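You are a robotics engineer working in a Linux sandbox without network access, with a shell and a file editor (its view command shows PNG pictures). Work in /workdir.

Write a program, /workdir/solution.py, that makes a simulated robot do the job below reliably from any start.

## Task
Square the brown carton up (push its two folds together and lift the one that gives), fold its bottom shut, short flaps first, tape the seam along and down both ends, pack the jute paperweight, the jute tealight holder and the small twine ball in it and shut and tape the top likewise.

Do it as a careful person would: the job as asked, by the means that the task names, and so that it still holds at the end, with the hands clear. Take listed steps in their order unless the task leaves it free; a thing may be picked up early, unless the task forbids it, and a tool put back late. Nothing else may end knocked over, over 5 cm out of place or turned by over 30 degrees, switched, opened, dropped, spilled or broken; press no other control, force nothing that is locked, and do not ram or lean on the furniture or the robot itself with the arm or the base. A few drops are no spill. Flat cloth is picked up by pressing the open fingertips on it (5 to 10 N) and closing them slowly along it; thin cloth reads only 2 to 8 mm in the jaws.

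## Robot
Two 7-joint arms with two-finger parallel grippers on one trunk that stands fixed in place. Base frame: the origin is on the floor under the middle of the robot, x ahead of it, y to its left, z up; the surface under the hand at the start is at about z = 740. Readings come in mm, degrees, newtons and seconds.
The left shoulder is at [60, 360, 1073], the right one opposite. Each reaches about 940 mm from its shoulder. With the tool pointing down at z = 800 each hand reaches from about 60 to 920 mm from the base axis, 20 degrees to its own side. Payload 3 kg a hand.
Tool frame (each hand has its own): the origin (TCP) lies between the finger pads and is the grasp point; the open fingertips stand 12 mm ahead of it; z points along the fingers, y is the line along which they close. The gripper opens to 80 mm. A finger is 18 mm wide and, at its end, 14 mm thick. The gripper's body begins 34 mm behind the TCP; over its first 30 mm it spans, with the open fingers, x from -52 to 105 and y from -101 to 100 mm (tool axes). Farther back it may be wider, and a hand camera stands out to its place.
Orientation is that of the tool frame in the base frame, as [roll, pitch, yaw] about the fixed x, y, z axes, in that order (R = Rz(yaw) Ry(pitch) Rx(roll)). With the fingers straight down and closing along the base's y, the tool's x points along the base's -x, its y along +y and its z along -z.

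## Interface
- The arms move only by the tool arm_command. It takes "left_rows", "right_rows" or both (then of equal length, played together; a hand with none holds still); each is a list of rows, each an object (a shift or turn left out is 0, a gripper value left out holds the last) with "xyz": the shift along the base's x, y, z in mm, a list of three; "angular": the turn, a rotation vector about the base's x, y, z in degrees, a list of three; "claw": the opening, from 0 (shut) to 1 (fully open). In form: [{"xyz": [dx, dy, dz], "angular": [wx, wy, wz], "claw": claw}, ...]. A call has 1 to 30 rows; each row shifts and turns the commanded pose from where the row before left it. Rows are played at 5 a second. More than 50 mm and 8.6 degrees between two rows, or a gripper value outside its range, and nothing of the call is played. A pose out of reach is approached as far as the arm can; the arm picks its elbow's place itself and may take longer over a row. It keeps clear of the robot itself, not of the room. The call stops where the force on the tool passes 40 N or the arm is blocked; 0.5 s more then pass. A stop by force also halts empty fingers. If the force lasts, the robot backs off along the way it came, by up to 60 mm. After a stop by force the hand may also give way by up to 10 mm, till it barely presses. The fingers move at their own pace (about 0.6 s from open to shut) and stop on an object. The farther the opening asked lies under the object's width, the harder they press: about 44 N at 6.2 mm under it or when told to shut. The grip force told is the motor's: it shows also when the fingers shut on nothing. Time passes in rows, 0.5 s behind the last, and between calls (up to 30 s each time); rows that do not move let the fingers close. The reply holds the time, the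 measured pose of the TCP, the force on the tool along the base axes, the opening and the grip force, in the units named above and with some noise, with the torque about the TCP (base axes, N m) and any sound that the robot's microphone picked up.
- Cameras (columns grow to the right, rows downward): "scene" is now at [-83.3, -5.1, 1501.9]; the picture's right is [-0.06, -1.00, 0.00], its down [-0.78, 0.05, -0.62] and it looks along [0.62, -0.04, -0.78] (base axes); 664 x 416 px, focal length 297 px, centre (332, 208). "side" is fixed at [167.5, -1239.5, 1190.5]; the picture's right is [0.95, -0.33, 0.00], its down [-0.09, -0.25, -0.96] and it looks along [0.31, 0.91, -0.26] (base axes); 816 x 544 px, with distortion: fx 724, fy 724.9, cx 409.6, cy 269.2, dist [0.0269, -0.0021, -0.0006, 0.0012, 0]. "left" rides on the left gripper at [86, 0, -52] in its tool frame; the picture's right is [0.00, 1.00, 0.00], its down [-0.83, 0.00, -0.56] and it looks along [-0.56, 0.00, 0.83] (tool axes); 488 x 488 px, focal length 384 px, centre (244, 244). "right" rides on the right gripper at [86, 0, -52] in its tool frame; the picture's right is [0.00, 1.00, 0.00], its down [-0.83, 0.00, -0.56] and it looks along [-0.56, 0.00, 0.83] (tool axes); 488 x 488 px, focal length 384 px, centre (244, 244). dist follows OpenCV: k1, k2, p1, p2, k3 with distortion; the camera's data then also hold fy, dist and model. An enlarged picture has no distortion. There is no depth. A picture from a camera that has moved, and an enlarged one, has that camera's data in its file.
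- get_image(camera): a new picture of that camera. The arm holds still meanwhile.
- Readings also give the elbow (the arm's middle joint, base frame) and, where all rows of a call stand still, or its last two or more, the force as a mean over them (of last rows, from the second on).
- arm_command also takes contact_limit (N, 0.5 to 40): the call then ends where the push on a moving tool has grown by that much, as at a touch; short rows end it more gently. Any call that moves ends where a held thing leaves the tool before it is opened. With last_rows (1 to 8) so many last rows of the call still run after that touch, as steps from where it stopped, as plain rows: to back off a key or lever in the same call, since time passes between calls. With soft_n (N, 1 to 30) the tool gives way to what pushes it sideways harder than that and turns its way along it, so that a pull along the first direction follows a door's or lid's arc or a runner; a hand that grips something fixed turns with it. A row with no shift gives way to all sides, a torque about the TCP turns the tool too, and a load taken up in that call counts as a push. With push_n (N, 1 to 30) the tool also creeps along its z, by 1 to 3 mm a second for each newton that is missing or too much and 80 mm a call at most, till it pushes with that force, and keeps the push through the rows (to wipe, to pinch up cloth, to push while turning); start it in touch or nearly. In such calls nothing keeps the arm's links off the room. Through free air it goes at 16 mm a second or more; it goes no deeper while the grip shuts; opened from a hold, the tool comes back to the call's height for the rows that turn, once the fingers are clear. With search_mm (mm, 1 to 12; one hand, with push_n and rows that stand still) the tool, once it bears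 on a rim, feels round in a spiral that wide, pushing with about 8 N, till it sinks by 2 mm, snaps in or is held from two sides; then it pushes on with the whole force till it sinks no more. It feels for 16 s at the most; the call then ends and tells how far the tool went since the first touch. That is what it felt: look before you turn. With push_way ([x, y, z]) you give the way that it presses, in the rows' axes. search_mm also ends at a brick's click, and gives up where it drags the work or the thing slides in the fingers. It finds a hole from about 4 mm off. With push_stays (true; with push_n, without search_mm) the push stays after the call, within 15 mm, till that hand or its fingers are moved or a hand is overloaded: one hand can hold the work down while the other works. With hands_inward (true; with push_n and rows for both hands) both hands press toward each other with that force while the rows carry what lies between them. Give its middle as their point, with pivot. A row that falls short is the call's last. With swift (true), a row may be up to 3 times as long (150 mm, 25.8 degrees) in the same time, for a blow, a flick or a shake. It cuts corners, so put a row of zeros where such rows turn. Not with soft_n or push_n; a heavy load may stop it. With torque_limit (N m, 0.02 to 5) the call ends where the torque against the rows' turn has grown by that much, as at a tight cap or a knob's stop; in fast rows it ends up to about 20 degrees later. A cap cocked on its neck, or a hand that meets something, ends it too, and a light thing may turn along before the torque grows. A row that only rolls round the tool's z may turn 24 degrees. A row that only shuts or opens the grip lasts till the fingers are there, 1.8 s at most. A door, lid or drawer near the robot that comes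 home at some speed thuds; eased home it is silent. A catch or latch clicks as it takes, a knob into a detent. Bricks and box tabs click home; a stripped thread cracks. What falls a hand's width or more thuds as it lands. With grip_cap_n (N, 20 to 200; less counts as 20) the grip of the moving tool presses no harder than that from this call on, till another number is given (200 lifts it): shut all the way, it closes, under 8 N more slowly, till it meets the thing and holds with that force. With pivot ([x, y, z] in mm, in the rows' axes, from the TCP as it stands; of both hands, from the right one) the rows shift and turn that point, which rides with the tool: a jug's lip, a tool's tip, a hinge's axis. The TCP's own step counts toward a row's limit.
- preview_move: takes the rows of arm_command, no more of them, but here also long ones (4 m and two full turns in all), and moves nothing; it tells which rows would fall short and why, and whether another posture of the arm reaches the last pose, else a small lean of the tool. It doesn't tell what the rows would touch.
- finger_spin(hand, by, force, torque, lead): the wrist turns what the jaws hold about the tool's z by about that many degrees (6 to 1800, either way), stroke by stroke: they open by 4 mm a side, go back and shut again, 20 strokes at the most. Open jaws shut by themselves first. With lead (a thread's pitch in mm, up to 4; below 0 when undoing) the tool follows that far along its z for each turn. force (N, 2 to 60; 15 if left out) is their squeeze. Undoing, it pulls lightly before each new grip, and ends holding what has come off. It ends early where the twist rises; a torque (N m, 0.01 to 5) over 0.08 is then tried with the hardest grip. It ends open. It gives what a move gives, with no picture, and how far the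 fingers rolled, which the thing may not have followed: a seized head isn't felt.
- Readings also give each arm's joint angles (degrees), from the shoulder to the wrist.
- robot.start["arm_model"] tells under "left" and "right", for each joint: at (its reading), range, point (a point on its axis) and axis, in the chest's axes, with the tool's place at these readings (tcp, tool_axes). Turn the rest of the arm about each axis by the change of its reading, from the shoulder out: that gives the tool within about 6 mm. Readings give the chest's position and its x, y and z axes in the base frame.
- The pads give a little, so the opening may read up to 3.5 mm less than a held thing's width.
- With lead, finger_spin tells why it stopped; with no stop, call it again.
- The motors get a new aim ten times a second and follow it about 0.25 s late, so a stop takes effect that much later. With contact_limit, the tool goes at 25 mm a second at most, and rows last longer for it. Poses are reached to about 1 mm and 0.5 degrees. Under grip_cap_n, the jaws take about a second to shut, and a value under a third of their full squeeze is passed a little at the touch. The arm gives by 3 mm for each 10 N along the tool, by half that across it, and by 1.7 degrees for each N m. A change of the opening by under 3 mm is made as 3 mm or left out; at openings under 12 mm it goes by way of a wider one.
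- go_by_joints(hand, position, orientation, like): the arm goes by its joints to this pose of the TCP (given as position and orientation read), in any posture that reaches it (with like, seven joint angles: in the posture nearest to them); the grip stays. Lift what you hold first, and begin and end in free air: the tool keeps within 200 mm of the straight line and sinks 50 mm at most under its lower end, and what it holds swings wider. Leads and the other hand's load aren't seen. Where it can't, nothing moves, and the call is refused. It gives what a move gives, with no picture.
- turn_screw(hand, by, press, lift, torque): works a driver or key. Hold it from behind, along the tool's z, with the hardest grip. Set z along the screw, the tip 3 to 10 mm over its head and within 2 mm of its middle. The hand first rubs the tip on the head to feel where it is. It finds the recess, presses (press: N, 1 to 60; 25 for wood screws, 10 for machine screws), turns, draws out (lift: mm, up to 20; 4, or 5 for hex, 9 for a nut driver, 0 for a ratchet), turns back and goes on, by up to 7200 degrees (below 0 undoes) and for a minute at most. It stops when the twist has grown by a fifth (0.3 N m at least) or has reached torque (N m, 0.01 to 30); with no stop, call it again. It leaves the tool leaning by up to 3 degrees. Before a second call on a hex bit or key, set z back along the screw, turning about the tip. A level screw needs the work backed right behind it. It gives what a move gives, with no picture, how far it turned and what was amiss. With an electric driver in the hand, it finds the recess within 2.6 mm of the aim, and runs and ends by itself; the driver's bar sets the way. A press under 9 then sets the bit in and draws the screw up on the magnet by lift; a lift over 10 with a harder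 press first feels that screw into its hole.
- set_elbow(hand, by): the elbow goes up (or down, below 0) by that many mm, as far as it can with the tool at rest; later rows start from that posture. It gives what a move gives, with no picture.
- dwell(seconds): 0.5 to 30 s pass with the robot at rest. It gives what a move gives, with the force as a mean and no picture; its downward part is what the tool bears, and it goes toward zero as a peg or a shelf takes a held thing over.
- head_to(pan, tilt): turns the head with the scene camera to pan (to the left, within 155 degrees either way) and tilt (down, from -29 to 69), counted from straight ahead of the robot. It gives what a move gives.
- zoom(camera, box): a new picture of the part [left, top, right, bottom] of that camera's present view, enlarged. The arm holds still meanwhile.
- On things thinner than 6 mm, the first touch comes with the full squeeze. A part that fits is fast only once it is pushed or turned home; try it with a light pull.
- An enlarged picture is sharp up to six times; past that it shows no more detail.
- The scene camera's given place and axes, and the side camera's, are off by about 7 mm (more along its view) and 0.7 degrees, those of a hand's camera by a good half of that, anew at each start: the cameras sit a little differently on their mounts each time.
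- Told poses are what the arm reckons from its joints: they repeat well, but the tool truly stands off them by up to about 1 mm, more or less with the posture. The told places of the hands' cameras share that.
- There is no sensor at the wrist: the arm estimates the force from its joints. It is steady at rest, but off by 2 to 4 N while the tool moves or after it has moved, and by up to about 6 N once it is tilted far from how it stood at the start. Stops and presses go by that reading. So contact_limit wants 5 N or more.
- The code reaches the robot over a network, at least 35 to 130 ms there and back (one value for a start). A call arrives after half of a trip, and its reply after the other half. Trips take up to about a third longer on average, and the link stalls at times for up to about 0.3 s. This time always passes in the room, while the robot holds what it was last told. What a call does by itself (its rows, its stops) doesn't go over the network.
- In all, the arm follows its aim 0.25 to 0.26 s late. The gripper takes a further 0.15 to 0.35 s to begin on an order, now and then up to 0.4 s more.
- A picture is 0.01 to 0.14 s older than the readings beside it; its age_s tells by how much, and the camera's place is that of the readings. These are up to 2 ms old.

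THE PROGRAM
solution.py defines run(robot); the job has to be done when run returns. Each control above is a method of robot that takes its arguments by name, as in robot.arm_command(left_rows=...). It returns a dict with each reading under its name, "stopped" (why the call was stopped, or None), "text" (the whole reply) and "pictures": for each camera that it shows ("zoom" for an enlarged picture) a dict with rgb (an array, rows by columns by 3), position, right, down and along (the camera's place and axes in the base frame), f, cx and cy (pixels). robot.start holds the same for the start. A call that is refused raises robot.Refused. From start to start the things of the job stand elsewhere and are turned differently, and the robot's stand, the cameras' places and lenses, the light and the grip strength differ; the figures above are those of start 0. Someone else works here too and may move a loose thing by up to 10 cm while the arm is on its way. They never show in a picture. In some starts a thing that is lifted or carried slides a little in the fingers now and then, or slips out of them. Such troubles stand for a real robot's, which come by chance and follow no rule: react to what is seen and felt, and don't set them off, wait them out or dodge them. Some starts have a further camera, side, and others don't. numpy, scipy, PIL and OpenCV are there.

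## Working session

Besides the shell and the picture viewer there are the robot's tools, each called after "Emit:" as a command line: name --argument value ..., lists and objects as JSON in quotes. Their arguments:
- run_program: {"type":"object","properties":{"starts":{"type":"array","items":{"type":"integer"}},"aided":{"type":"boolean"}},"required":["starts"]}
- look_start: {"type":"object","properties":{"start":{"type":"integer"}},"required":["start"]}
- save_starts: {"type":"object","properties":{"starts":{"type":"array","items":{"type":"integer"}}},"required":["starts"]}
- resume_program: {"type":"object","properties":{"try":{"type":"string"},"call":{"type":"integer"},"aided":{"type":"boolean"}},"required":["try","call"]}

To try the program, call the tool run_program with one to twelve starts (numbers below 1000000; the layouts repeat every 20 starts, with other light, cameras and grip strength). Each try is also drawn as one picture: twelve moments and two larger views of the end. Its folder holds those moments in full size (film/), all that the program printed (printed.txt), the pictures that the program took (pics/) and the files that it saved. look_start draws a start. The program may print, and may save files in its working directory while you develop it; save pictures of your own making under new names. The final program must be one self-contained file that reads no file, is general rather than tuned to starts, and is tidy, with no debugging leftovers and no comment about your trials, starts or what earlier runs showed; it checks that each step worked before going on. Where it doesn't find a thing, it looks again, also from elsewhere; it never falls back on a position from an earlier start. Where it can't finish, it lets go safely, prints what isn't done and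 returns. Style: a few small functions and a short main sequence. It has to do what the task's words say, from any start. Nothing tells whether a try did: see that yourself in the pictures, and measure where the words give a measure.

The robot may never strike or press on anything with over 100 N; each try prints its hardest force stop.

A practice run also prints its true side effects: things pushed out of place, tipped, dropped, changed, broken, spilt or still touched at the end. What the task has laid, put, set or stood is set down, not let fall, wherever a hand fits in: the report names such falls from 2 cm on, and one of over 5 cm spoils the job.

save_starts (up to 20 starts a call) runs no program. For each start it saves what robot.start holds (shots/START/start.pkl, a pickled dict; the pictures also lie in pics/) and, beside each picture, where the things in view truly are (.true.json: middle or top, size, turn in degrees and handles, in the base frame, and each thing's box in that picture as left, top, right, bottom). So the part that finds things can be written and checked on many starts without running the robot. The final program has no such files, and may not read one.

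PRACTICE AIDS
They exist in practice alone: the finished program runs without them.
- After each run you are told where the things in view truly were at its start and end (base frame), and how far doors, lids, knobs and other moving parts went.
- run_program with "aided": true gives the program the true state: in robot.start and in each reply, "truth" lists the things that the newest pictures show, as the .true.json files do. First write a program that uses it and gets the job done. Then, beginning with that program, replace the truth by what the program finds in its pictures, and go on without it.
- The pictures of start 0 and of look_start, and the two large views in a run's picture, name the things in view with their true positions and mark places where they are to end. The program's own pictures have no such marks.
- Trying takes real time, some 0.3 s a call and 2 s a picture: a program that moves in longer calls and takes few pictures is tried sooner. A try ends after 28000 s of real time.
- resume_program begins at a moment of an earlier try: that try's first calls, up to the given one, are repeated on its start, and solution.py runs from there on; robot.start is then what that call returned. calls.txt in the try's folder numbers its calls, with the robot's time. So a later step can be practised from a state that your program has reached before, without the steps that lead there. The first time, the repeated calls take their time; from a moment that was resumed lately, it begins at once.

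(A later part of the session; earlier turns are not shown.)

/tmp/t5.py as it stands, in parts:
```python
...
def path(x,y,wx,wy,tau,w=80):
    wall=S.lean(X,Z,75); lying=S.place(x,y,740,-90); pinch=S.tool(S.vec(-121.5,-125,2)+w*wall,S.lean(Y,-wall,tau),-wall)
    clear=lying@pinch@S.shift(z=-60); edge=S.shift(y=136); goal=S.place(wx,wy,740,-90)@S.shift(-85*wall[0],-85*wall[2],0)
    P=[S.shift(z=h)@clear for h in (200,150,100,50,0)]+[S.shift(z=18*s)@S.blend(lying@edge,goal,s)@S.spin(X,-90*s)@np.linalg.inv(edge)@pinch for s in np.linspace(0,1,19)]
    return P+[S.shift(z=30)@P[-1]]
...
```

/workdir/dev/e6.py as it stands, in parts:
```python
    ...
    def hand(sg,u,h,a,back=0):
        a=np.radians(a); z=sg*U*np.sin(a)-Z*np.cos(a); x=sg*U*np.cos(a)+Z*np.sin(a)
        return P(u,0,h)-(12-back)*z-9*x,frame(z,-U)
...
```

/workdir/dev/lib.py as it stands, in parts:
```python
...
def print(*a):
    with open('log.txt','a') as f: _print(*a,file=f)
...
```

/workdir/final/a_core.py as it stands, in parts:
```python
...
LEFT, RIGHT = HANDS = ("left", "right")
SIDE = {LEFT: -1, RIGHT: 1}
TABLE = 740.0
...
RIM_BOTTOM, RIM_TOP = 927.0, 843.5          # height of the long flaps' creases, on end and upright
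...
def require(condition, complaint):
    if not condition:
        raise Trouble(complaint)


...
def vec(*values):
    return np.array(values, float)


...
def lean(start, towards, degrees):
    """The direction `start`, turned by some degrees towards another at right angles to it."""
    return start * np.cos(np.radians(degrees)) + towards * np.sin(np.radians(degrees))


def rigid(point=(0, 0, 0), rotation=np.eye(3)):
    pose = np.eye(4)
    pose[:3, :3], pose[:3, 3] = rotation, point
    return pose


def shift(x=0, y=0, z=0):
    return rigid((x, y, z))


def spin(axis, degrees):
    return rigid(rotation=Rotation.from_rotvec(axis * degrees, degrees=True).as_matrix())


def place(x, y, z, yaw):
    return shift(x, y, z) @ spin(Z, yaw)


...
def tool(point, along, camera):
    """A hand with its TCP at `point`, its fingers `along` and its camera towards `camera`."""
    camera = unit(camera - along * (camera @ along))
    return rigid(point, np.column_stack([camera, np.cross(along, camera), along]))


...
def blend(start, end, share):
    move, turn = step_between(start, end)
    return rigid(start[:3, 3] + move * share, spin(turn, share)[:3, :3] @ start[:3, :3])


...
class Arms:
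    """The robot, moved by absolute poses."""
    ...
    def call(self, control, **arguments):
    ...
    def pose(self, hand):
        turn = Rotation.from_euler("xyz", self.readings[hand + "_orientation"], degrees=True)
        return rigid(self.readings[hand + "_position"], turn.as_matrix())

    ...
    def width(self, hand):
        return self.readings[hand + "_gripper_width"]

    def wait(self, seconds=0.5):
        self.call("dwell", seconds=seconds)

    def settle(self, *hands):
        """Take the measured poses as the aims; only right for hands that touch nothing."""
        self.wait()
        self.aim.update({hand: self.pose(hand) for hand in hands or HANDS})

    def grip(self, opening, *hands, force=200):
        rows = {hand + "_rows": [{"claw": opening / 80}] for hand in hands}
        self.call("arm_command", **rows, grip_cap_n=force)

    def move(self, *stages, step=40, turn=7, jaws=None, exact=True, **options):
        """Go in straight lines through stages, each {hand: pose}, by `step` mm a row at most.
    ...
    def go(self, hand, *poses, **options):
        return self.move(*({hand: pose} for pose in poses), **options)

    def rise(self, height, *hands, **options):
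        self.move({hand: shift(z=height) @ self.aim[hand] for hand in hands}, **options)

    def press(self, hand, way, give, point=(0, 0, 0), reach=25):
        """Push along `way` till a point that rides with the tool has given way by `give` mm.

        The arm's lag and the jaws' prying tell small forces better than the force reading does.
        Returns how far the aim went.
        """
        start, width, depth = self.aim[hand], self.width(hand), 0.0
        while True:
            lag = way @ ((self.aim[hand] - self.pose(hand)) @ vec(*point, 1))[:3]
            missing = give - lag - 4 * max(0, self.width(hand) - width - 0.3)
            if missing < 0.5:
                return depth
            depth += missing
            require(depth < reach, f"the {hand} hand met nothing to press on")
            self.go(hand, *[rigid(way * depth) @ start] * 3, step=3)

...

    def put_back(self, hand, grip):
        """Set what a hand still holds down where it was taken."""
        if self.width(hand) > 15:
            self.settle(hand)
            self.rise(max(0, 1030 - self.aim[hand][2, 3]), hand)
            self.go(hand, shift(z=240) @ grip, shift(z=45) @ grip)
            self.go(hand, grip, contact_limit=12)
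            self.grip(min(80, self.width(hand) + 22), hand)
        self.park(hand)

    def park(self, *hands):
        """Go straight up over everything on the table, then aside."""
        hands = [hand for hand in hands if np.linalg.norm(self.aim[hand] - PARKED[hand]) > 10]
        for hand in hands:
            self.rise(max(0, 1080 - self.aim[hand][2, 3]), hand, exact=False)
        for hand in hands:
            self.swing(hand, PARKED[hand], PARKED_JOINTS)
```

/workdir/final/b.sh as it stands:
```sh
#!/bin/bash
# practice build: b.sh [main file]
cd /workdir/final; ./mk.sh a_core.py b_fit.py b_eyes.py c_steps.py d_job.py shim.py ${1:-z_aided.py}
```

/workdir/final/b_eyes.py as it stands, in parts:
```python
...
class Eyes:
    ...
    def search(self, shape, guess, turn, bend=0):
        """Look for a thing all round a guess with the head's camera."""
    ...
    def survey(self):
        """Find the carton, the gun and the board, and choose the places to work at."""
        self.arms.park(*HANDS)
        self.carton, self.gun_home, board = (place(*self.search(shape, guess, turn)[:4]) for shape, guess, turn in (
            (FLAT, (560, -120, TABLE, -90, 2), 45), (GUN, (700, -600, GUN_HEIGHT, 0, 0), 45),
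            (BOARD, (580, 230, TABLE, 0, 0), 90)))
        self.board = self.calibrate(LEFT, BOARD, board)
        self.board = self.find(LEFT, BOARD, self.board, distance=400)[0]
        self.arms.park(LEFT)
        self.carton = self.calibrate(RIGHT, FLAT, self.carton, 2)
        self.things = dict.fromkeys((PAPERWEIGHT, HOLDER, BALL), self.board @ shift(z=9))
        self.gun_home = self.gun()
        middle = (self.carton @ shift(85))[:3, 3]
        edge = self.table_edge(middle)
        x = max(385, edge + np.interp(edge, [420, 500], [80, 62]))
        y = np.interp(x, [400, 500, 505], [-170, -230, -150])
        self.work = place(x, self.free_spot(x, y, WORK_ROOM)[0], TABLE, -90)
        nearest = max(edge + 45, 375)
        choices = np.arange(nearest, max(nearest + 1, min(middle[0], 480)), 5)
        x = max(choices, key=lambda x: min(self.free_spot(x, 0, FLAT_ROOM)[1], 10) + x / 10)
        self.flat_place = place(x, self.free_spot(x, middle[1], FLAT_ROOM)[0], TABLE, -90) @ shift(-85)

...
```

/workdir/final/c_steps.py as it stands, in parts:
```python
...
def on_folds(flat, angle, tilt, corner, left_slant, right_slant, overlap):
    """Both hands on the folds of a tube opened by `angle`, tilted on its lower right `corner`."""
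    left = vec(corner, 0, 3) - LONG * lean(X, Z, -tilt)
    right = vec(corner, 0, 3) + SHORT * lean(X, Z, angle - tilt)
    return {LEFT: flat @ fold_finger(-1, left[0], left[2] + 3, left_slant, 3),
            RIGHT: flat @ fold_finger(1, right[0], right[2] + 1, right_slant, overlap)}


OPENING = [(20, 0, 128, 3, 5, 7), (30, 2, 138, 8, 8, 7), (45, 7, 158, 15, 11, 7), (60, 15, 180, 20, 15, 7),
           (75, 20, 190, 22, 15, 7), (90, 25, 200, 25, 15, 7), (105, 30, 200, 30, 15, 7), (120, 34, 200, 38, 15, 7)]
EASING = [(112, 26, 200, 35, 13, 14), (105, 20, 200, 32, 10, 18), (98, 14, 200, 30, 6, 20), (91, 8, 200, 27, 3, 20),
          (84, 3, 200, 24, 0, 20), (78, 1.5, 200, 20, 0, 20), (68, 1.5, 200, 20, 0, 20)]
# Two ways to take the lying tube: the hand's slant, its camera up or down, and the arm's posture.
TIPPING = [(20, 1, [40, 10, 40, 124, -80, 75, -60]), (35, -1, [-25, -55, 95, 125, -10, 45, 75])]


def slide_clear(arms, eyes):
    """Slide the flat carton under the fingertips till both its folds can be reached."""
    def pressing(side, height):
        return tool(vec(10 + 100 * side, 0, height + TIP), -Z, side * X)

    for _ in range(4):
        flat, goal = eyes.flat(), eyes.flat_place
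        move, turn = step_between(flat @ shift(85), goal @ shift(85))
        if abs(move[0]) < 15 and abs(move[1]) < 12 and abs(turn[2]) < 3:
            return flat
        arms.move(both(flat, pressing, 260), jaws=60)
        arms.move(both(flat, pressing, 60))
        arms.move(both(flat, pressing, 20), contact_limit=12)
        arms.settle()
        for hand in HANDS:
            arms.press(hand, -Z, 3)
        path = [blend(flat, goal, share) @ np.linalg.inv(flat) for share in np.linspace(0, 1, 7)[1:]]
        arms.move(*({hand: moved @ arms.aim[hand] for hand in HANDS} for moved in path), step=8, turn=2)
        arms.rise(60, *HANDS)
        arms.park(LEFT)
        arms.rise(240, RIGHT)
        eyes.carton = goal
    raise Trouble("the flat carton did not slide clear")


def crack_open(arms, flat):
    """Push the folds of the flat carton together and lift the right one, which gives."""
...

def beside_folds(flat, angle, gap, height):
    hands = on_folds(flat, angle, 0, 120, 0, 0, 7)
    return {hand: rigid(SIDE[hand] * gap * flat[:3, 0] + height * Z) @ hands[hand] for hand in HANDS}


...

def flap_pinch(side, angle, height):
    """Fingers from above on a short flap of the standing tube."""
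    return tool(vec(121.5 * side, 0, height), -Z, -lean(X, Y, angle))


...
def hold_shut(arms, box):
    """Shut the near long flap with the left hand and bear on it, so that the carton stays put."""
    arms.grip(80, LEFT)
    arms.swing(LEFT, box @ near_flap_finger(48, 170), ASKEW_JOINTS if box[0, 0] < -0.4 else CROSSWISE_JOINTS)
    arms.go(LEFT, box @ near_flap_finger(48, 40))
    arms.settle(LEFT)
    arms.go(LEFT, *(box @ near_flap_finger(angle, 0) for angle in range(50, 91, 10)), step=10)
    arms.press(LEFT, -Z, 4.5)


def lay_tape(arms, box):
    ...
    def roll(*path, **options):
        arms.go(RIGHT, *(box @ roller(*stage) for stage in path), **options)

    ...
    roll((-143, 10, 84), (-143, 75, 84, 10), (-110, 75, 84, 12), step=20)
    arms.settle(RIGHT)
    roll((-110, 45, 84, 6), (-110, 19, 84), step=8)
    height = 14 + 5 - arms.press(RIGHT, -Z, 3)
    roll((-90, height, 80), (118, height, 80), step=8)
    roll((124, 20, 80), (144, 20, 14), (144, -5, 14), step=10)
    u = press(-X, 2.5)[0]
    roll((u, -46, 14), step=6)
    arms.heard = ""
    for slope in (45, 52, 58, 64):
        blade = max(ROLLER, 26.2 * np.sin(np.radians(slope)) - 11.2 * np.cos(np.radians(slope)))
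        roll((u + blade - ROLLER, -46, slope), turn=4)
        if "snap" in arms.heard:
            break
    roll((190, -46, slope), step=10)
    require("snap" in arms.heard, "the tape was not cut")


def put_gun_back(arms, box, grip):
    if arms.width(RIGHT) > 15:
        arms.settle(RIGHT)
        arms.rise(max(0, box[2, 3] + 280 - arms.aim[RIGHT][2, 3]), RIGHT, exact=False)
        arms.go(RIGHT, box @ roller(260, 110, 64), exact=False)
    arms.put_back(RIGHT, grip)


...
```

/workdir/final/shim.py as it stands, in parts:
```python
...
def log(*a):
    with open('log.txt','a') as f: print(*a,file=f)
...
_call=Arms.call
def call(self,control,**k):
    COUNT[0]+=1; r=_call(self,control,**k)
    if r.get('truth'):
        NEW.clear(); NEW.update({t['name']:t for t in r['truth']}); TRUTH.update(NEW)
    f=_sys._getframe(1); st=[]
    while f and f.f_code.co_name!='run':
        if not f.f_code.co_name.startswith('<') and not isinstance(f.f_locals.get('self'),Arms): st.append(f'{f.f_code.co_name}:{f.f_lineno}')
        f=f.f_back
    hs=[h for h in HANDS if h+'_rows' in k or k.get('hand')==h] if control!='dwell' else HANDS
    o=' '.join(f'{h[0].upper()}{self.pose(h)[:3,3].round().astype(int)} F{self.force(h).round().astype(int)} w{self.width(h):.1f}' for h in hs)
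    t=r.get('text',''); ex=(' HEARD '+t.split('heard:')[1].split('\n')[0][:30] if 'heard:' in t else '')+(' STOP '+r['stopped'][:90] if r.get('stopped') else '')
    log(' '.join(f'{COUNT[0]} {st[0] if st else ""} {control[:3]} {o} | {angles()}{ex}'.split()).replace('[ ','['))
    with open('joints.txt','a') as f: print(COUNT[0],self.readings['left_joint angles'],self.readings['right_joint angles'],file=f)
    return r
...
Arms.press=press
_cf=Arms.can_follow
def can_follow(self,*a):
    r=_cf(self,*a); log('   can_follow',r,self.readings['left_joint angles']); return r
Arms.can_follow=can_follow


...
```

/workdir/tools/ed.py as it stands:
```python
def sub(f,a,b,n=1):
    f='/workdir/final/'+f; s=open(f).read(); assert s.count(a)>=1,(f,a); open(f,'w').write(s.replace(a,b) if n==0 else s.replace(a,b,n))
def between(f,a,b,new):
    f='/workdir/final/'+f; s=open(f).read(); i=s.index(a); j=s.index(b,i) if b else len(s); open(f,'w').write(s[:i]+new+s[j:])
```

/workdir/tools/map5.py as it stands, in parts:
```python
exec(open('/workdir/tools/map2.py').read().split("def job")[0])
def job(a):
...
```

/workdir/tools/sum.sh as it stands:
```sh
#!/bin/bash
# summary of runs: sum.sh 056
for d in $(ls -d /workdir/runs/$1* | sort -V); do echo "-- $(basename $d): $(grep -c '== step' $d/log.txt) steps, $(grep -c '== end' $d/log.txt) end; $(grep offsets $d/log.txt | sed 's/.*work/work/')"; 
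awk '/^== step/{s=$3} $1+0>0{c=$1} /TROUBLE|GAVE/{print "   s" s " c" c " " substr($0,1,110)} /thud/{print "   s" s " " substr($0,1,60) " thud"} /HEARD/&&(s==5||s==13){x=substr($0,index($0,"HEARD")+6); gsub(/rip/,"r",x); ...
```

```bash
cd /workdir
awk '/== step 13/{p=1} p' runs/063_start7/log.txt | grep "roll\|press" | sed 's/pap\[.*\] C/C/' | cut -c1-150 | tail -16; echo; awk '$1>=305 && $1<=331 || /pressed/' runs/063_start5/log.txt | grep "roll\|press" | tail -22 | cut -c1-150
```

```text
   pressed 7.1 g 34.7 T [-87  67  34]
394 roll:792 arm R[388 -291 1043] F[-1 5 4] w22.0 | C[472 -183 792] y-90 t90 HEARD rip, rip, rip, rip, rip
395 roll:792 arm R[388 -298 1043] F[-2 5 4] w22.0 | C[472 -183 792] y-90 t90
396 roll:792 arm R[388 -495 914] F[-2 4 -4] w23.0 | C[472 -183 792] y-90 t90 HEARD rip
397 press:795 dwe L[304 -142 822] F[2 -1 13] w80.0 R[388 -495 914] F[-2 4 -4] w23.0 | C[472 -183 792] y-90 t90
398 press:797 arm R[388 -493 914] F[-3 2 -6] w23.0 | C[472 -183 792] y-90 t90
399 press:797 arm R[388 -490 914] F[-2 2 -5] w23.0 | C[472 -183 792] y-90 t90
400 press:797 arm R[388 -488 914] F[-2 2 -4] w23.0 | C[472 -183 792] y-90 t90
401 press:797 arm R[388 -486 914] F[-2 1 -5] w23.0 | C[472 -183 792] y-90 t90
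402 press:797 arm R[388 -484 914] F[-2 -2 -6] w23.0 | C[472 -183 792] y-90 t90
403 press:797 arm R[388 -484 915] F[-2 -3 -6] w23.0 | C[472 -183 792] y-90 t90
   pressed 13.0 g 35.0 T [-128   52   25]
404 roll:792 arm R[388 -484 874] F[0 -1 -3] w23.0 | C[472 -183 792] y-90 t90 HEARD rip, snap, rip
405 roll:792 arm R[387 -418 949] F[-1 4 -7] w23.0 | C[472 -183 792] y-90 t90 HEARD rip
406 roll:792 arm R[387 -401 961] F[-2 0 -6] w22.8 | C[472 -183 792] y-90 t90 HEARD snap
407 roll:792 arm R[387 -459 962] F[-1 2 -7] w22.8 | C[472 -183 792] y-90 t90

305 roll:792 arm R[693 -116 1107] F[3 -1 -3] w22.7 | bbf=48 rw=88 C[534 -88 876] y-157 t90 HEARD rip
306 roll:792 arm R[689 -132 1186] F[0 -3 -3] w22.0 | bbf=48 rw=88 C[534 -88 876] y-157 t90
308 roll:792 arm R[683 -120 1131] F[1 -2 0] w22.0 | rw=88 C[534 -88 876] y-157 t90
   pressed 3.9 g 24.0 T [ 38 -10   2]
311 roll:792 arm R[471 -213 1130] F[0 0 8] w22.0 | rw=88 C[533 -88 876] y-157 t90 HEARD rip, rip, rip, rip, rip
312 roll:792 arm R[463 -216 1130] F[0 -2 8] w22.0 | rw=88 C[533 -88 876] y-157 t90
313 roll:792 arm R[284 -294 997] F[-5 -5 -2] w22.0 | rw=88 C[534 -88 876] y-157 t90 HEARD rip
314 press:795 dwe L[573 -77 906] F[0 -1 7] w80.1 R[284 -293 997] F[-5 -5 -3] w22.0 | rw=88 C[534 -88 876] y-157 t90
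315 press:797 arm R[286 -293 997] F[-7 -6 -3] w22.0 | rw=88 C[535 -88 876] y-157 t90 HEARD rip
316 press:797 arm R[287 -292 997] F[-6 -4 -2] w22.0 | rw=88 C[535 -88 876] y-156 t90
317 press:797 arm R[289 -292 997] F[-6 -5 -2] w22.0 | rw=88 C[535 -88 876] y-155 t90
318 press:797 arm R[291 -291 997] F[-6 -6 -2] w22.0 | rw=88 C[535 -88 876] y-155 t90
319 press:797 arm R[292 -291 998] F[-8 -7 -2] w22.0 | rw=88 C[536 -88 876] y-155 t90
320 press:797 arm R[293 -290 996] F[-8 -6 -3] w22.2 | rw=88 C[536 -88 876] y-154 t90
321 press:797 arm R[293 -289 997] F[-9 -7 -1] w22.4 | rw=88 C[536 -88 876] y-154 t90
   pressed 11.6 g 24.1 T [ -6  49 -16]
322 roll:792 arm R[293 -290 957] F[-7 -4 -1] w22.4 | rw=88 C[536 -88 876] y-154 t90 HEARD rip
323 roll:792 arm R[351 -264 1034] F[-2 -2 -3] w22.9 | rw=88 C[536 -88 876] y-154 t90
324 roll:792 arm R[368 -257 1045] F[-1 -2 -3] w22.9 | rw=88 C[536 -88 876] y-154 t90
325 roll:792 arm R[381 -251 1053] F[-1 -2 -3] w22.7 | rw=88 C[536 -88 876] y-154 t90
326 roll:792 arm R[395 -245 1060] F[-2 -4 -2] w22.7 | rw=88 C[536 -88 876] y-154 t90
327 roll:792 arm R[348 -266 1059] F[-1 -3 -2] w22.4 | rw=88 C[536 -88 876] y-154 t90
```

```bash
cd /workdir && for f in runs/04[4-9]*/log.txt runs/05*/log.txt runs/063*/log.txt; do python3 - $f <<'E'
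import sys,re
L=open(sys.argv[1]).read().split('\n')
P=[i for i,l in enumerate(L) if l.strip().startswith('pressed') and i+1<len(L) and ' roll:' in L[i+1]]
for i in P:
    j=i+1
    while j<len(L) and ' roll:' in L[j]: j+=1
    if j<len(L) and ('press' in L[j]): continue
    o=[]
    for l in L[i-1:i]+L[i+1:j]:
        m=re.search(r'R\[[^\]]*\] F\[([^\]]*)\] w([\d.]+)',l); h=l.split('HEARD')[1] if 'HEARD' in l else ''
        if m: o.append('%s w%s %s'%(','.join(m.group(1).split()),m.group(2)[1:],h.replace('rip','r').replace('snap','S').replace(', ','').strip()))
    print(sys.argv[1][5:15],L[i].split('T')[0].strip()[7:],'|'.join(o))
E
done 2>&1 | cut -c1-200
```

```text
046_start1  11.7 2,5,-5 w2.1 |2,5,-4 w2.1 |3,3,-4 w2.1 
046_start1  16.2 2,-2,-2 w2.4 |2,-1,-2 w2.4 rS|1,-3,-5 w2.4 |2,-7,1 w2.4 |1,-8,4 w2.4 |2,3,-4 w2.1 |2,1,-5 w2.1 
049_start1  12.7 1,6,-2 w2.1 |3,5,-5 w2.1 r|2,4,-4 w2.1 
049_start1  14.0 2,-3,-2 w2.1 |3,0,-3 w2.4 r|3,-3,-5 w2.4 S|2,3,-4 w2.4 |4,2,-5 w2.4 
049_start1  13.2 1,6,-3 w2.1 r|2,6,-5 w2.1 Srr|2,3,-3 w2.1 
049_start1  16.3 1,-3,-3 w2.4 |2,-2,-3 w2.4 rSr|2,4,-4 w2.4 |2,3,-4 w2.4 S
051_start2  14.9 -2,6,-5 w2.0 r|-2,5,-5 w2.0 |-2,3,-5 w2.0 S
051_start2  12.0 -2,-2,-5 w2.0 r|-2,-4,-2 w2.0 r|-2,-4,-5 w2.0 S|-3,2,-4 w2.0 |-3,2,-6 w2.0 
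054_start3  14.3 -2,1,-6 w2.1 |0,1,-7 w2.1 |-2,-1,-7 w2.1 
054_start3  23.7 -1,-5,-6 w3.8 |-4,-5,-3 w3.0 SrS|-2,-2,-5 w3.0 |-2,-2,-7 w3.0 
054_start3  13.9 -3,0,-5 w2.1 |-1,-1,-5 w2.1 |-3,-2,-5 w2.1 
056_start5  14.1 2,0,-4 w2.0 |1,-1,-3 w2.0 |-2,-2,-4 w2.0 
056_start5  16.3 -6,-4,-3 w2.9 |-4,-5,-3 w3.1 r|-4,-4,-2 w3.1 S|0,-3,-2 w3.1 |0,-3,-3 w2.2 
057_start4  13.1 0,1,-7 w1.8 |0,2,-6 w1.8 r|0,-2,-5 w1.8 S
057_start4  12.5 -3,-7,-5 w2.2 |-2,-6,-4 w2.2 r|0,-4,-6 w2.2 |-2,-5,-6 w2.2 S|-1,-1,-5 w2.2 
057_start4  12.2 1,3,-4 w1.8 r|1,3,-4 w1.8 Srr|1,-2,-6 w1.8 
057_start4  13.4 0,-7,-6 w1.8 r|0,-7,-5 w1.8 rSr|-1,-7,-5 w2.2 |0,-6,-4 w2.2 S|0,-1,-5 w2.2 
063_start5  24.3 g 24.0 4,0,-3 w2.4 |3,-1,-3 w2.7 r|0,-3,-3 w2.0 
063_start5  11.6 g 24.1 -9,-7,-1 w2.4 |-7,-4,-1 w2.4 r|-2,-2,-3 w2.9 |-1,-2,-3 w2.9 |-1,-2,-3 w2.7 |-2,-4,-2 w2.7 |-1,-3,-2 w2.4 
063_start7  15.5 g 34.7 -2,8,-6 w2.0 |-2,5,-7 w2.0 r|-2,2,-4 w2.0 
063_start7  5.8 g 35.1 -2,-2,-5 w2.0 |-2,-2,-6 w2.0 r|-3,1,-7 w2.0 |-3,-1,-4 w2.0 S|-2,3,-6 w2.0 
063_start7  16.7 g 34.3 -3,7,-6 w2.0 |-3,6,-7 w2.0 r|-4,2,-6 w2.0 
063_start7  13.0 g 35.0 -2,-3,-6 w3.0 |0,-1,-3 w3.0 rSr|-1,4,-7 w3.0 r|-2,0,-6 w2.8 S|-1,2,-7 w2.8 
```

```bash
cd /workdir && cat > /tmp/e.py <<'E'
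import sys; sys.path.insert(0,'/workdir/tools')
from ed import *
between('a_core.py','    def press(self','    def put_back(','''    def press(self, hand, way, give, point=(0, 0, 0), reach=32):
        """Push along `way` till a point that rides with the tool lags by `give` mm or lags no further.

        The arm's lag tells small forces better than the force reading does. Returns how far the aim went.
        """
        start, depth, lags = self.aim[hand], 0.0, [0, 0]
        while True:
            lags.append(way @ ((self.aim[hand] - self.pose(hand)) @ vec(*point, 1))[:3])
            if lags[-1] > give - 0.5 or give / 2 < lags[-1] < lags[-3] + 0.4:
                return depth
            depth += give - lags[-1]
            require(depth < reach, f"the {hand} hand met nothing to press on")
            self.go(hand, *[rigid(way * depth) @ start] * 3, step=3)

    def swing(self, hand, pose, joints):
        """Go to a pose in free air, in the posture nearest to `joints`; where refused, come nearer first."""
        angles = Rotation.from_matrix(pose[:3, :3]).as_euler("xyz", degrees=True)
        for _ in range(3):
            with suppress(Trouble):
                self.call("go_by_joints", hand=hand, position=pose[:3, 3].tolist(),
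                          orientation=angles.tolist(), like=joints)
                self.aim[hand] = self.pose(hand)
                break
            self.go(hand, blend(self.aim[hand], pose, 0.5), exact=False)
        self.go(hand, pose)

''')
sub('shim.py','''_cf=Arms.can_follow
def can_follow(self,*a):
    r=_cf(self,*a); log('   can_follow',r,self.readings['left_joint angles']); return r
Arms.can_follow=can_follow
''','')
sub('shim.py','''    COUNT[0]+=1; r=_call(self,control,**k)
''','''    COUNT[0]+=1
    try: r=_call(self,control,**k)
    except Trouble as e: log(COUNT[0],'REFUSED',control,k.get('hand'),np.array(k.get('position',0)).round(),str(e)[19:90]); raise
''')
between('c_steps.py','OPENING = ','def slide_clear','''OPENING = [(20, 0, 128, 3, 5, 7), (30, 2, 138, 8, 8, 7), (45, 7, 158, 15, 11, 7), (60, 15, 180, 20, 15, 7),
           (75, 20, 190, 22, 15, 7), (90, 25, 200, 25, 15, 7), (105, 30, 200, 30, 15, 7), (126, 36, 200, 40, 15, 7)]
EASING = [(112, 26, 200, 35, 13, 14), (105, 20, 200, 32, 10, 18), (98, 14, 200, 30, 6, 20), (91, 8, 200, 27, 3, 20),
          (84, 3, 200, 24, 0, 20), (78, 1.5, 200, 20, 0, 20), (68, 1.5, 200, 20, 0, 20)]
STANDING_JOINTS = [40, 10, 40, 124, -80, 75, -60]


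''')
between('c_steps.py','def beside_folds(','def flap_pinch(','''def follow_folds(arms, flat, stages, **pace):
    """Lead the folds through stages; a jolt that stops the arms once is gone through."""
    for stage in stages:
        try:
            arms.move(on_folds(flat, *stage), **pace)
        except Trouble:
            arms.move(on_folds(flat, *stage), **pace)


def square_up(arms, eyes):
    """Open the carton into a tube, bend its creases past square and turn its bottom to the left hand."""
    def beside(hands, gap, height):
        return {hand: rigid(SIDE[hand] * gap * flat[:3, 0] + height * Z) @ hands[hand] for hand in HANDS}

    if eyes.touched:
        eyes.lying()
    stages = [stage for stage in OPENING if stage[0] > eyes.angle]
    if eyes.angle < 12:
        flat = slide_clear(arms, eyes)
        eyes.touched = True
        crack_open(arms, flat)
    else:
        flat = eyes.carton @ shift(120 - stages[0][2])
        hands = on_folds(eyes.carton, eyes.angle, 1.5, 120, 20, 0, 12)
        arms.move(beside(hands, 14, 250), beside(hands, 14, 2), jaws=64)
    turned = place(flat[0, 3], eyes.flat_place[1, 3] - 200, TABLE, -105) @ shift(-200)
    eyes.carton, eyes.angle = flat @ shift(60), 45
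    follow_folds(arms, flat, stages, step=4, turn=2)
    arms.move(*(on_folds(blend(flat, turned, share), *OPENING[-1]) for share in (0.33, 0.67, 1)), step=6, turn=2)
    arms.wait(8)
    follow_folds(arms, turned, EASING, step=8, turn=4)
    arms.go(LEFT, beside(arms.aim, 20, 50)[LEFT])
    arms.park(LEFT)
    arms.go(RIGHT, on_folds(turned, 88, 0, 140, 0, 0, 24)[RIGHT], step=8)
    arms.go(RIGHT, beside(arms.aim, 30, 40)[RIGHT])
    eyes.carton, eyes.angle = turned @ shift(25), 75
    eyes.lying()
    require(eyes.angle > 55, "the carton did not open")


def stand_up(arms, eyes):
    """Take the lying tube by its left bottom flap and tip it on end, at the work place."""
    lying, wall, edge = eyes.lying(), lean(X, Z, eyes.angle), shift(y=136)
    pinch = tool(vec(-121.5, -125, 2) + 95 * wall, lean(Y, -wall, 20), wall)
    clear, goal = lying @ pinch @ shift(z=-50), eyes.work @ shift(-85 * wall[0], -85 * wall[2], 0)
    arms.grip(40, LEFT)
    arms.swing(LEFT, shift(z=200) @ clear, STANDING_JOINTS)
    arms.go(LEFT, clear)
    require(not arms.go(LEFT, lying @ pinch, contact_limit=8), "the hand met the carton")
    arms.grip(0, LEFT)
    require(arms.width(LEFT) > 0.5, "the left bottom flap was missed")
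    arms.go(LEFT, *(shift(z=18 * share) @ blend(lying @ edge, goal, share) @ spin(X, -90 * share)
                    @ np.linalg.inv(edge) @ pinch for share in np.linspace(0, 1, 19)[1:]), step=25)
    arms.settle(LEFT)
    arms.press(LEFT, -Z, 2)
    arms.grip(32, LEFT)
    arms.rise(50, LEFT)
    arms.park(LEFT)
    eyes.carton = shift(z=RIM_BOTTOM - TABLE) @ eyes.work


''')
sub('c_steps.py','''    arms.press(LEFT, -Z, 4.5)''','''    arms.press(LEFT, -Z, 5.5)''')
between('c_steps.py','''    arms.heard = ""
''','def put_gun_back','''    arms.heard = ""
    for depth in range(0, 20, 3):
        roll((u + 4 - depth, -46, 58), turn=4)
        if "snap" in arms.heard:
            break
    roll((190, -46, 58), step=10)
    require("snap" in arms.heard, "the tape was not cut")


''')
sub('b_eyes.py','max(nearest + 1, min(middle[0], 480))','max(nearest + 1, min(middle[0] - 25, 460))')
E
python3 /tmp/e.py && final/b.sh && cat >> tools/sum.sh <<'E'
grep -H REFUSED /workdir/runs/$1*/log.txt | sed 's/.*runs.//; s/.log.txt//' | cut -c1-110
E
```

```text
(no output)
```

Emit:
run_program --starts '[3,5,6]' --aided true

```text
start 3: the program ran to its end; ended at 792 s after 460 calls; force stops 0; side effects: none; picture: runs/064_start3/film.png
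truly, at the start (base frame, mm): brown carton middle [470.0, -240.0, 742.0], turned -90.0 degrees; jute paperweight middle [505.0, 95.0, 765.0], turned -153.0 degrees; brown carton inside top [425.0, -240.0, 828.0], turned -90.0 degrees; jute tealight holder middle [459.0, 184.0, 769.0], turned -153.0 degrees; small twine ball middle [551.0, 6.0, 770.0], turned -153.0 degrees; brown carton back wall middle [470.0, -410.0, 752.0], turned to 178.0 degrees (shut 90.0, open 0.0); brown carton back bottom flap middle [376.0, -410.0, 752.0], turned to 0.0 degrees (shut 90.0, open 0.0); brown carton right wall middle [470.0, -445.0, 745.0], turned to 2.0 degrees (shut 90.0, open 0.0); brown carton right bottom flap middle [380.0, -445.0, 745.0], turned to -0.0 degrees (shut 90.0, open 0.0); brown carton back top flap middle [564.0, -410.0, 752.0], turned to 0.0 degrees (shut 90.0, open 0.0); project board middle [505.0, 95.0, 744.0], turned -153.0 degrees; brown carton front bottom flap middle [376.0, -240.0, 742.0], turned to 0.0 degrees (shut 90.0, open 0.0); brown carton right top flap middle [560.0, -445.0, 745.0], turned to -0.0 degrees (shut 90.0, open 0.0); brown carton left wall middle [470.0, -205.0, 749.0], turned to 2.0 degrees (shut 90.0, open 0.0); brown carton left bottom flap middle [380.0, -205.0, 749.0], turned to 0.0 degrees (shut 90.0, open 0.0); brown carton front top flap middle [564.0, -240.0, 742.0], turned to 0.0 degrees (shut 90.0, open 0.0)
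truly, at the end (base frame, mm): brown carton middle [286.0, -160.0, 876.0], turned -90.0 degrees; jute paperweight middle [505.0, 95.0, 765.0], turned -153.0 degrees; brown carton inside top [373.0, -160.0, 921.0], turned -90.0 degrees; jute tealight holder middle [459.0, 184.0, 769.0], turned -153.0 degrees; small twine ball middle [551.0, 6.0, 770.0], turned -153.0 degrees; red tape gun middle [506.0, -630.0, 769.0], turned -1.0 degrees; brown carton right wall middle [373.0, -282.0, 876.0], turned to 89.9 degrees (shut 90.0, open 0.0); brown carton right bottom flap middle [373.0, -239.0, 923.0], turned to 90.0 degrees (shut 90.0, open 0.0); lining kit tray middle [610.0, 608.0, 758.0], turned -90.0 degrees; brown carton right top flap middle [372.0, -282.0, 787.0], turned to -0.0 degrees (shut 90.0, open 0.0)
truly, parts that move: brown carton back wall turns from 90 (shut) to 0 (open) degrees: 178 at the start, 45 to 178 on the way, 90.1 at the end; brown carton back bottom flap turns from 90 (shut) to 0 (open) degrees: 0 at the start, 0 to 90.3 on the way, 89.9 at the end; brown carton right wall turns from 90 (shut) to 0 (open) degrees: 2 at the start, 2 to 135 on the way, 89.9 at the end; brown carton right bottom flap turns from 90 (shut) to 0 (open) degrees: -0 at the start, -0 to 125.5 on the way, 90 at the end; brown carton back top flap turns from 90 (shut) to 0 (open) degrees: 0 at the start, 0 to 1.8 on the way, 0.2 at the end; brown carton front bottom flap turns from 90 (shut) to 0 (open) degrees: 0 at the start, -0.6 to 90.3 on the way, 90.3 at the end; brown carton right top flap turns from 90 (shut) to 0 (open) degrees: -0 at the start, -0 to -0 on the way, -0 at the end; brown carton left wall turns from 90 (shut) to 0 (open) degrees: 2 at the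 start, 2 to 135 on the way, 89.9 at the end
Trouble: the tape was not cut.
Trouble: the tape was not cut.
Trouble: the tape was not cut.
GAVE UP 5

start 5: the program ran to its end; ended at 1321 s after 684 calls; force stops 0; side effects: none; picture: runs/064_start5/film.png
truly, at the start (base frame, mm): brown carton middle [637.0, -209.0, 742.0], turned -89.0 degrees; jute paperweight middle [703.0, 113.0, 765.0], turned -158.0 degrees; brown carton inside top [592.0, -210.0, 828.0], turned -89.0 degrees; jute tealight holder middle [666.0, 206.0, 769.0], turned -158.0 degrees; small twine ball middle [741.0, 21.0, 770.0], turned -158.0 degrees; project board middle [703.0, 113.0, 744.0], turned -158.0 degrees; brown carton back bottom flap middle [546.0, -381.0, 752.0], turned to 0.0 degrees (shut 90.0, open 0.0); brown carton back wall middle [640.0, -379.0, 752.0], turned to 178.0 degrees (shut 90.0, open 0.0); brown carton front bottom flap middle [543.0, -211.0, 742.0], turned to 0.0 degrees (shut 90.0, open 0.0); brown carton left bottom flap middle [546.0, -176.0, 749.0], turned to 0.0 degrees (shut 90.0, open 0.0); brown carton right bottom flap middle [550.0, -416.0, 745.0], turned to -0.0 degrees (shut 90.0, open 0.0); brown carton left wall middle [636.0, -174.0, 749.0], turned to 2.0 degrees (shut 90.0, open 0.0); brown carton back top flap middle [733.0, -377.0, 752.0], turned to 0.0 degrees (shut 90.0, open 0.0); brown carton front top flap middle [730.0, -208.0, 742.0], turned to 0.0 degrees (shut 90.0, open 0.0); brown carton left top flap middle [726.0, -173.0, 749.0], turned to 0.0 degrees (shut 90.0, open 0.0)
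truly, at the end (base frame, mm): brown carton middle [637.0, -239.0, 792.0], turned -154.0 degrees; jute paperweight middle [691.0, -140.0, 764.0], turned 117.0 degrees; brown carton inside top [599.0, -161.0, 748.0], turned -154.0 degrees; jute tealight holder middle [539.0, -220.0, 767.0], turned 116.0 degrees; small twine ball middle [605.0, -180.0, 764.0], turned 116.0 degrees
truly, parts that move: brown carton back bottom flap turns from 90 (shut) to 0 (open) degrees: 0 at the start, -1.8 to 90.3 on the way, 90 at the end; brown carton back wall turns from 90 (shut) to 0 (open) degrees: 178 at the start, 45 to 178 on the way, 90.6 at the end; brown carton front bottom flap turns from 90 (shut) to 0 (open) degrees: 0 at the start, -2.8 to 90.3 on the way, 90 at the end; brown carton left bottom flap turns from 90 (shut) to 0 (open) degrees: 0 at the start, -3.9 to 122.6 on the way, 89.7 at the end; brown carton right bottom flap turns from 90 (shut) to 0 (open) degrees: -0 at the start, -0 to 123.3 on the way, 89.7 at the end; brown carton left wall turns from 90 (shut) to 0 (open) degrees: 2 at the start, 2 to 135 on the way, 89.4 at the end; brown carton back top flap turns from 90 (shut) to 0 (open) degrees: 0 at the start, -4.9 to 90.3 on the way, 90.3 at the end; brown carton front top flap turns from 90 (shut) to 0 (open) degrees: 0 at the start, -0.3 to 90.3 on the way, 90 at the end
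Trouble: the right hand fell short.
Trouble: the tape was not cut.
Trouble: the tape was not cut.
GAVE UP 13

start 6: the program ran to its end; ended at 924 s after 457 calls; force stops 2, the hardest at 46 N; side effects: small twine ball was let fall 2 cm into its place; picture: runs/064_start6/film.png
truly, at the start (base frame, mm): jute paperweight middle [419.0, 121.0, 765.0], turned -8.0 degrees; brown carton inside top [364.0, -214.0, 828.0], turned -67.0 degrees; jute tealight holder middle [405.0, 22.0, 769.0], turned -8.0 degrees; small twine ball middle [433.0, 220.0, 770.0], turned -8.0 degrees; project board middle [419.0, 121.0, 744.0], turned -8.0 degrees; brown carton back wall middle [473.0, -352.0, 752.0], turned to 178.0 degrees (shut 90.0, open 0.0); brown carton back top flap middle [559.0, -314.0, 752.0], turned to 0.0 degrees (shut 90.0, open 0.0); brown carton right wall middle [487.0, -384.0, 745.0], turned to 2.0 degrees (shut 90.0, open 0.0); brown carton right top flap middle [569.0, -348.0, 745.0], turned to -0.0 degrees (shut 90.0, open 0.0); brown carton front top flap middle [491.0, -159.0, 742.0], turned to 0.0 degrees (shut 90.0, open 0.0); brown carton left wall middle [391.0, -164.0, 749.0], turned to 2.0 degrees (shut 90.0, open 0.0); brown carton back bottom flap middle [386.0, -389.0, 752.0], turned to 0.0 degrees (shut 90.0, open 0.0); brown carton left top flap middle [474.0, -128.0, 749.0], turned to 0.0 degrees (shut 90.0, open 0.0); brown carton right bottom flap middle [404.0, -420.0, 745.0], turned to -0.0 degrees (shut 90.0, open 0.0); brown carton front bottom flap middle [319.0, -233.0, 742.0], turned to 0.0 degrees (shut 90.0, open 0.0); brown carton left bottom flap middle [308.0, -199.0, 749.0], turned to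 0.0 degrees (shut 90.0, open 0.0)
truly, at the end (base frame, mm): brown carton middle [479.0, -333.0, 792.0], turned -102.0 degrees; jute paperweight middle [419.0, 120.0, 765.0], turned -9.0 degrees; brown carton inside top [394.0, -314.0, 748.0], turned -102.0 degrees; jute tealight holder middle [404.0, -390.0, 767.0], turned -11.0 degrees; small twine ball middle [411.0, -324.0, 764.0], turned -12.0 degrees; brown carton right top flap middle [376.0, -393.0, 842.0], turned to 86.0 degrees (shut 90.0, open 0.0); brown carton right wall middle [368.0, -435.0, 792.0], turned to 88.8 degrees (shut 90.0, open 0.0); brown carton front top flap middle [476.0, -332.0, 886.0], turned to 3.5 degrees (shut 90.0, open 0.0); brown carton back top flap middle [324.0, -303.0, 883.0], turned to 21.6 degrees (shut 90.0, open 0.0); red tape gun middle [509.0, -571.0, 769.0], turned 11.0 degrees; brown carton right bottom flap middle [376.0, -393.0, 745.0], turned to 89.7 degrees (shut 90.0, open 0.0); brown carton back wall middle [308.0, -299.0, 792.0], turned to 91.2 degrees (shut 90.0, open 0.0); lining kit tray middle [610.0, 658.0, 758.0], turned -90.0 degrees; brown carton left top flap middle [411.0, -239.0, 846.0], turned to 80.6 degrees (shut 90.0, open 0.0); brown carton front bottom flap middle [436.0, -324.0, 742.0], turned to 90.0 degrees (shut 90.0, open 0.0); brown carton back bottom flap middle [350.0, -308.0, 742.0], turned to 90.0 degrees (shut 90.0, open 0.0)
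truly, parts that move: brown carton back wall turns from 90 (shut) to 0 (open) degrees: 178 at the start, 45 to 178 on the way, 91.2 at the end; brown carton back top flap turns from 90 (shut) to 0 (open) degrees: 0 at the start, -4.5 to 42 on the way, 21.6 at the end; brown carton right wall turns from 90 (shut) to 0 (open) degrees: 2 at the start, 2 to 135 on the way, 88.8 at the end; brown carton right top flap turns from 90 (shut) to 0 (open) degrees: -0 at the start, -1.3 to 126.2 on the way, 86 at the end; brown carton front top flap turns from 90 (shut) to 0 (open) degrees: 0 at the start, -0.2 to 13.9 on the way, 3.5 at the end; brown carton left wall turns from 90 (shut) to 0 (open) degrees: 2 at the start, 2 to 135 on the way, 88.8 at the end; brown carton back bottom flap turns from 90 (shut) to 0 (open) degrees: 0 at the start, 0 to 90.3 on the way, 90 at the end; brown carton left top flap turns from 90 (shut) to 0 (open) degrees: 0 at the start, -0.3 to 124.5 on the way, 80.6 at the end
Trouble: the left hand fell short.
Trouble: the arm was stopped (stopped in row 3 (right hand): the force on the tool passed its limit at 46 N (the readings are from after the stop); the commanded pose is now the measured one).
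Trouble: a long flap was missed.
GAVE UP 12
```

```bash
cd /workdir; tools/sum.sh 064
```

```text
-- 064_start3: 6 steps, 0 end; work [ 385. -170.] flat [ 415.  -321.2]
   s5 c281 TROUBLE the tape was not cut
   s5 c365 TROUBLE the tape was not cut
   s5 c448 TROUBLE the tape was not cut
   s5 c460 GAVE UP 5
   g20.9 <6.7> r <22.2> r r <7.6> rrrrr r r <17.5> r S <7.1> r <21.7> r r <7.4> rrrrr r <18.2> r S <7.0> r <20.7> r r <6.9> rrrr r <17.5> r S
-- 064_start5: 14 steps, 0 end; work [ 582.1 -162.8] flat [ 565.1 -291.5]
   s13 c484 TROUBLE the right hand fell short
   s13 c589 TROUBLE the tape was not cut
   s13 c672 TROUBLE the tape was not cut
   s13 c684 GAVE UP 13
   g24.0 <5.4> r <21.0> r r <4.0> rrrrr r rr r <10.3> r S <6.7> r <19.7> r r <5.7> rrrrr r r <19.5> rSr S <6.2> r <20.4> r r <5.9> rrrrrr r r <18.0> rSr S
   [77 76 75 75 74 73 73 66 63][74 72 72 71 66 65 49 46 44]
-- 064_start6: 13 steps, 0 end; work [ 385.  -270.9] flat [ 375.  -283.1]
   s12 c384 TROUBLE the left hand fell short
   s12 c417 TROUBLE the arm was stopped (stopped in row 3 (right hand): the force on the tool passed its limit at 46 N (th
   s12 c443 TROUBLE a long flap was missed
   s12 c457 GAVE UP 12
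   g29.8 <6.1> r <19.6> r r <9.2> rrrr rr r <6.5> r S
   [75 75 75 76 76 77 77 68 66][72 72 72 69 66 67 55 53 50]
064_start5:478 REFUSED go_by_joints right [ 721. -185. 1058.] (it found no way there; nothing moved)
064_start5:480 REFUSED go_by_joints right [ 721. -185. 1058.] (it found no way there; nothing moved)
064_start5:482 REFUSED go_by_joints right [ 721. -185. 1058.] (it found no way there; nothing moved)
064_start6:454 REFUSED go_by_joints left [ 350.  600. 1080.] (it found no way there; nothing moved)
```

```bash
cd /workdir && awk '$1>=235 && $1<=276 || /pressed/' runs/064_start3/log.txt | grep "roll\|press" | sed 's/ arm / /; s/ t90//' | awk '$1>=235 || /pressed/' | tail -44 | cut -c1-130; grep -E "^(25[0-9]|26[0-9]) " runs/064_start3/joints.txt | sed 's/^\([0-9]*\) \[[^]]*\]/\1/' | awk 'NR%4==0'
```

```text
   pressed 6.7 g 0.5 T [ 37 -23  -3]
235 press:765 dwe L[309 -124 905] F[0 -2 14] w80.1 R[393 -8 1066] F[-2 -3 -8] w22.1 | bbf=52 C[301 -166 876] y-90
236 press:767 R[393 -16 1066] F[0 -1 -5] w22.1 | bbf=52 C[301 -166 876] y-90
237 press:767 R[393 -22 1066] F[-2 3 -6] w22.1 | bbf=52 C[301 -166 876] y-90
238 press:767 R[393 -24 1066] F[0 3 -5] w22.1 | bbf=52 C[301 -166 876] y-90 HEARD rip
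239 press:767 R[393 -25 1065] F[-1 2 -4] w22.4 | bbf=52 C[301 -166 876] y-90
240 press:767 R[392 -27 1066] F[-1 2 -6] w22.4 | bbf=52 C[301 -166 876] y-90
241 press:767 R[393 -28 1065] F[-2 3 -4] w22.4 | bbf=52 C[301 -166 876] y-90
242 press:767 R[393 -29 1066] F[-1 2 -5] w22.7 | bbf=52 C[301 -166 876] y-90
   pressed 22.2 g 20.8 T [ 75  12 -38]
243 roll:762 R[394 -30 1107] F[-1 3 -3] w22.7 | bbf=52 C[301 -166 876] y-90 HEARD rip
244 roll:762 R[406 -42 1187] F[0 -2 -7] w22.1 | bbf=52 C[301 -166 876] y-90
246 roll:762 R[393 -41 1130] F[-2 -2 -3] w22.1 | bbf=88 C[301 -166 876] y-90
   pressed 7.6 g 20.8 T [-27   5  -6]
250 roll:762 R[394 -265 1126] F[-2 1 11] w22.1 | C[301 -166 876] y-90 HEARD rip, rip, rip, rip, rip
251 roll:762 R[394 -281 1126] F[-2 1 10] w22.1 | C[301 -166 876] y-90 HEARD rip
252 roll:762 R[394 -477 997] F[-2 -2 -6] w24.4 | C[301 -166 876] y-90
253 press:765 dwe L[308 -124 905] F[0 -2 13] w80.1 R[394 -477 997] F[-2 -1 -6] w24.4 | C[301 -166 876] y-90
254 press:767 R[394 -474 996] F[-3 -2 -6] w24.4 | C[301 -166 876] y-90
255 press:767 R[393 -472 996] F[-3 -4 -6] w24.4 | C[301 -166 876] y-90
256 press:767 R[393 -470 996] F[-2 -4 -7] w24.4 | C[301 -166 876] y-90
257 press:767 R[394 -468 996] F[-2 -4 -7] w24.4 | C[301 -166 876] y-90
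258 press:767 R[393 -465 996] F[-2 -5 -6] w24.4 | C[301 -166 876] y-90
259 press:767 R[393 -463 996] F[-2 -4 -6] w24.4 | C[301 -166 876] y-90
260 press:767 R[394 -461 996] F[-2 -7 -7] w24.4 | C[301 -166 876] y-90
261 press:767 R[394 -461 996] F[-2 -8 -6] w24.4 | C[301 -166 876] y-90 HEARD rip
   pressed 17.5 g 21.6 T [-54  20 -27]
262 roll:762 R[392 -460 957] F[-4 -6 -6] w24.4 | C[301 -166 876] y-90 HEARD rip
263 roll:762 R[391 -363 1052] F[-1 -5 -4] w24.6 | C[301 -166 876] y-90
264 roll:762 R[392 -362 1053] F[-1 -8 -1] w24.6 | C[301 -166 876] y-90
265 roll:762 R[392 -360 1054] F[-1 -12 2] w24.6 | C[301 -166 876] y-90
266 roll:762 R[392 -357 1055] F[-1 -12 6] w25.2 | C[301 -166 876] y-90
267 roll:762 R[392 -355 1056] F[0 -13 7] w25.8 | C[300 -166 876] y-90
268 roll:762 R[392 -352 1056] F[-2 -13 6] w26.3 | C[300 -166 876] y-90
269 roll:762 R[392 -350 1056] F[-2 -14 11] w26.9 | C[300 -166 876] y-90
270 roll:762 R[391 -423 1052] F[-2 -2 -3] w24.9 | C[301 -166 876] y-90
   pressed 7.1 g 0.6 T [ 15 -44  -3]
   pressed 21.7 g 20.5 T [ 67  16 -30]
   pressed 7.4 g 21.2 T [ -3   9 -26]
   pressed 18.2 g 20.9 T [-75 -13 -23]
   pressed 7.0 g 0.6 T [ 22 -52  27]
   pressed 20.7 g 21.3 T [ 71   2 -25]
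   pressed 6.9 g 21.2 T [-14  -5 -19]
   pressed 17.5 g 20.9 T [-57  -9 -43]
253 [-9.0, 28.8, -11.2, 106.4, 1.1, 130.9, -81.5]
257 [-8.5, 28.3, -10.9, 107.2, 2.2, 130.6, -80.6]
261 [-7.9, 28.0, -10.7, 107.7, 2.8, 130.3, -79.3]
265 [6.3, 12.5, -11.4, 115.1, 7.5, 126.2, -29.1]
269 [6.9, 12.5, -10.9, 114.9, 8.6, 126.6, -27.9]
```

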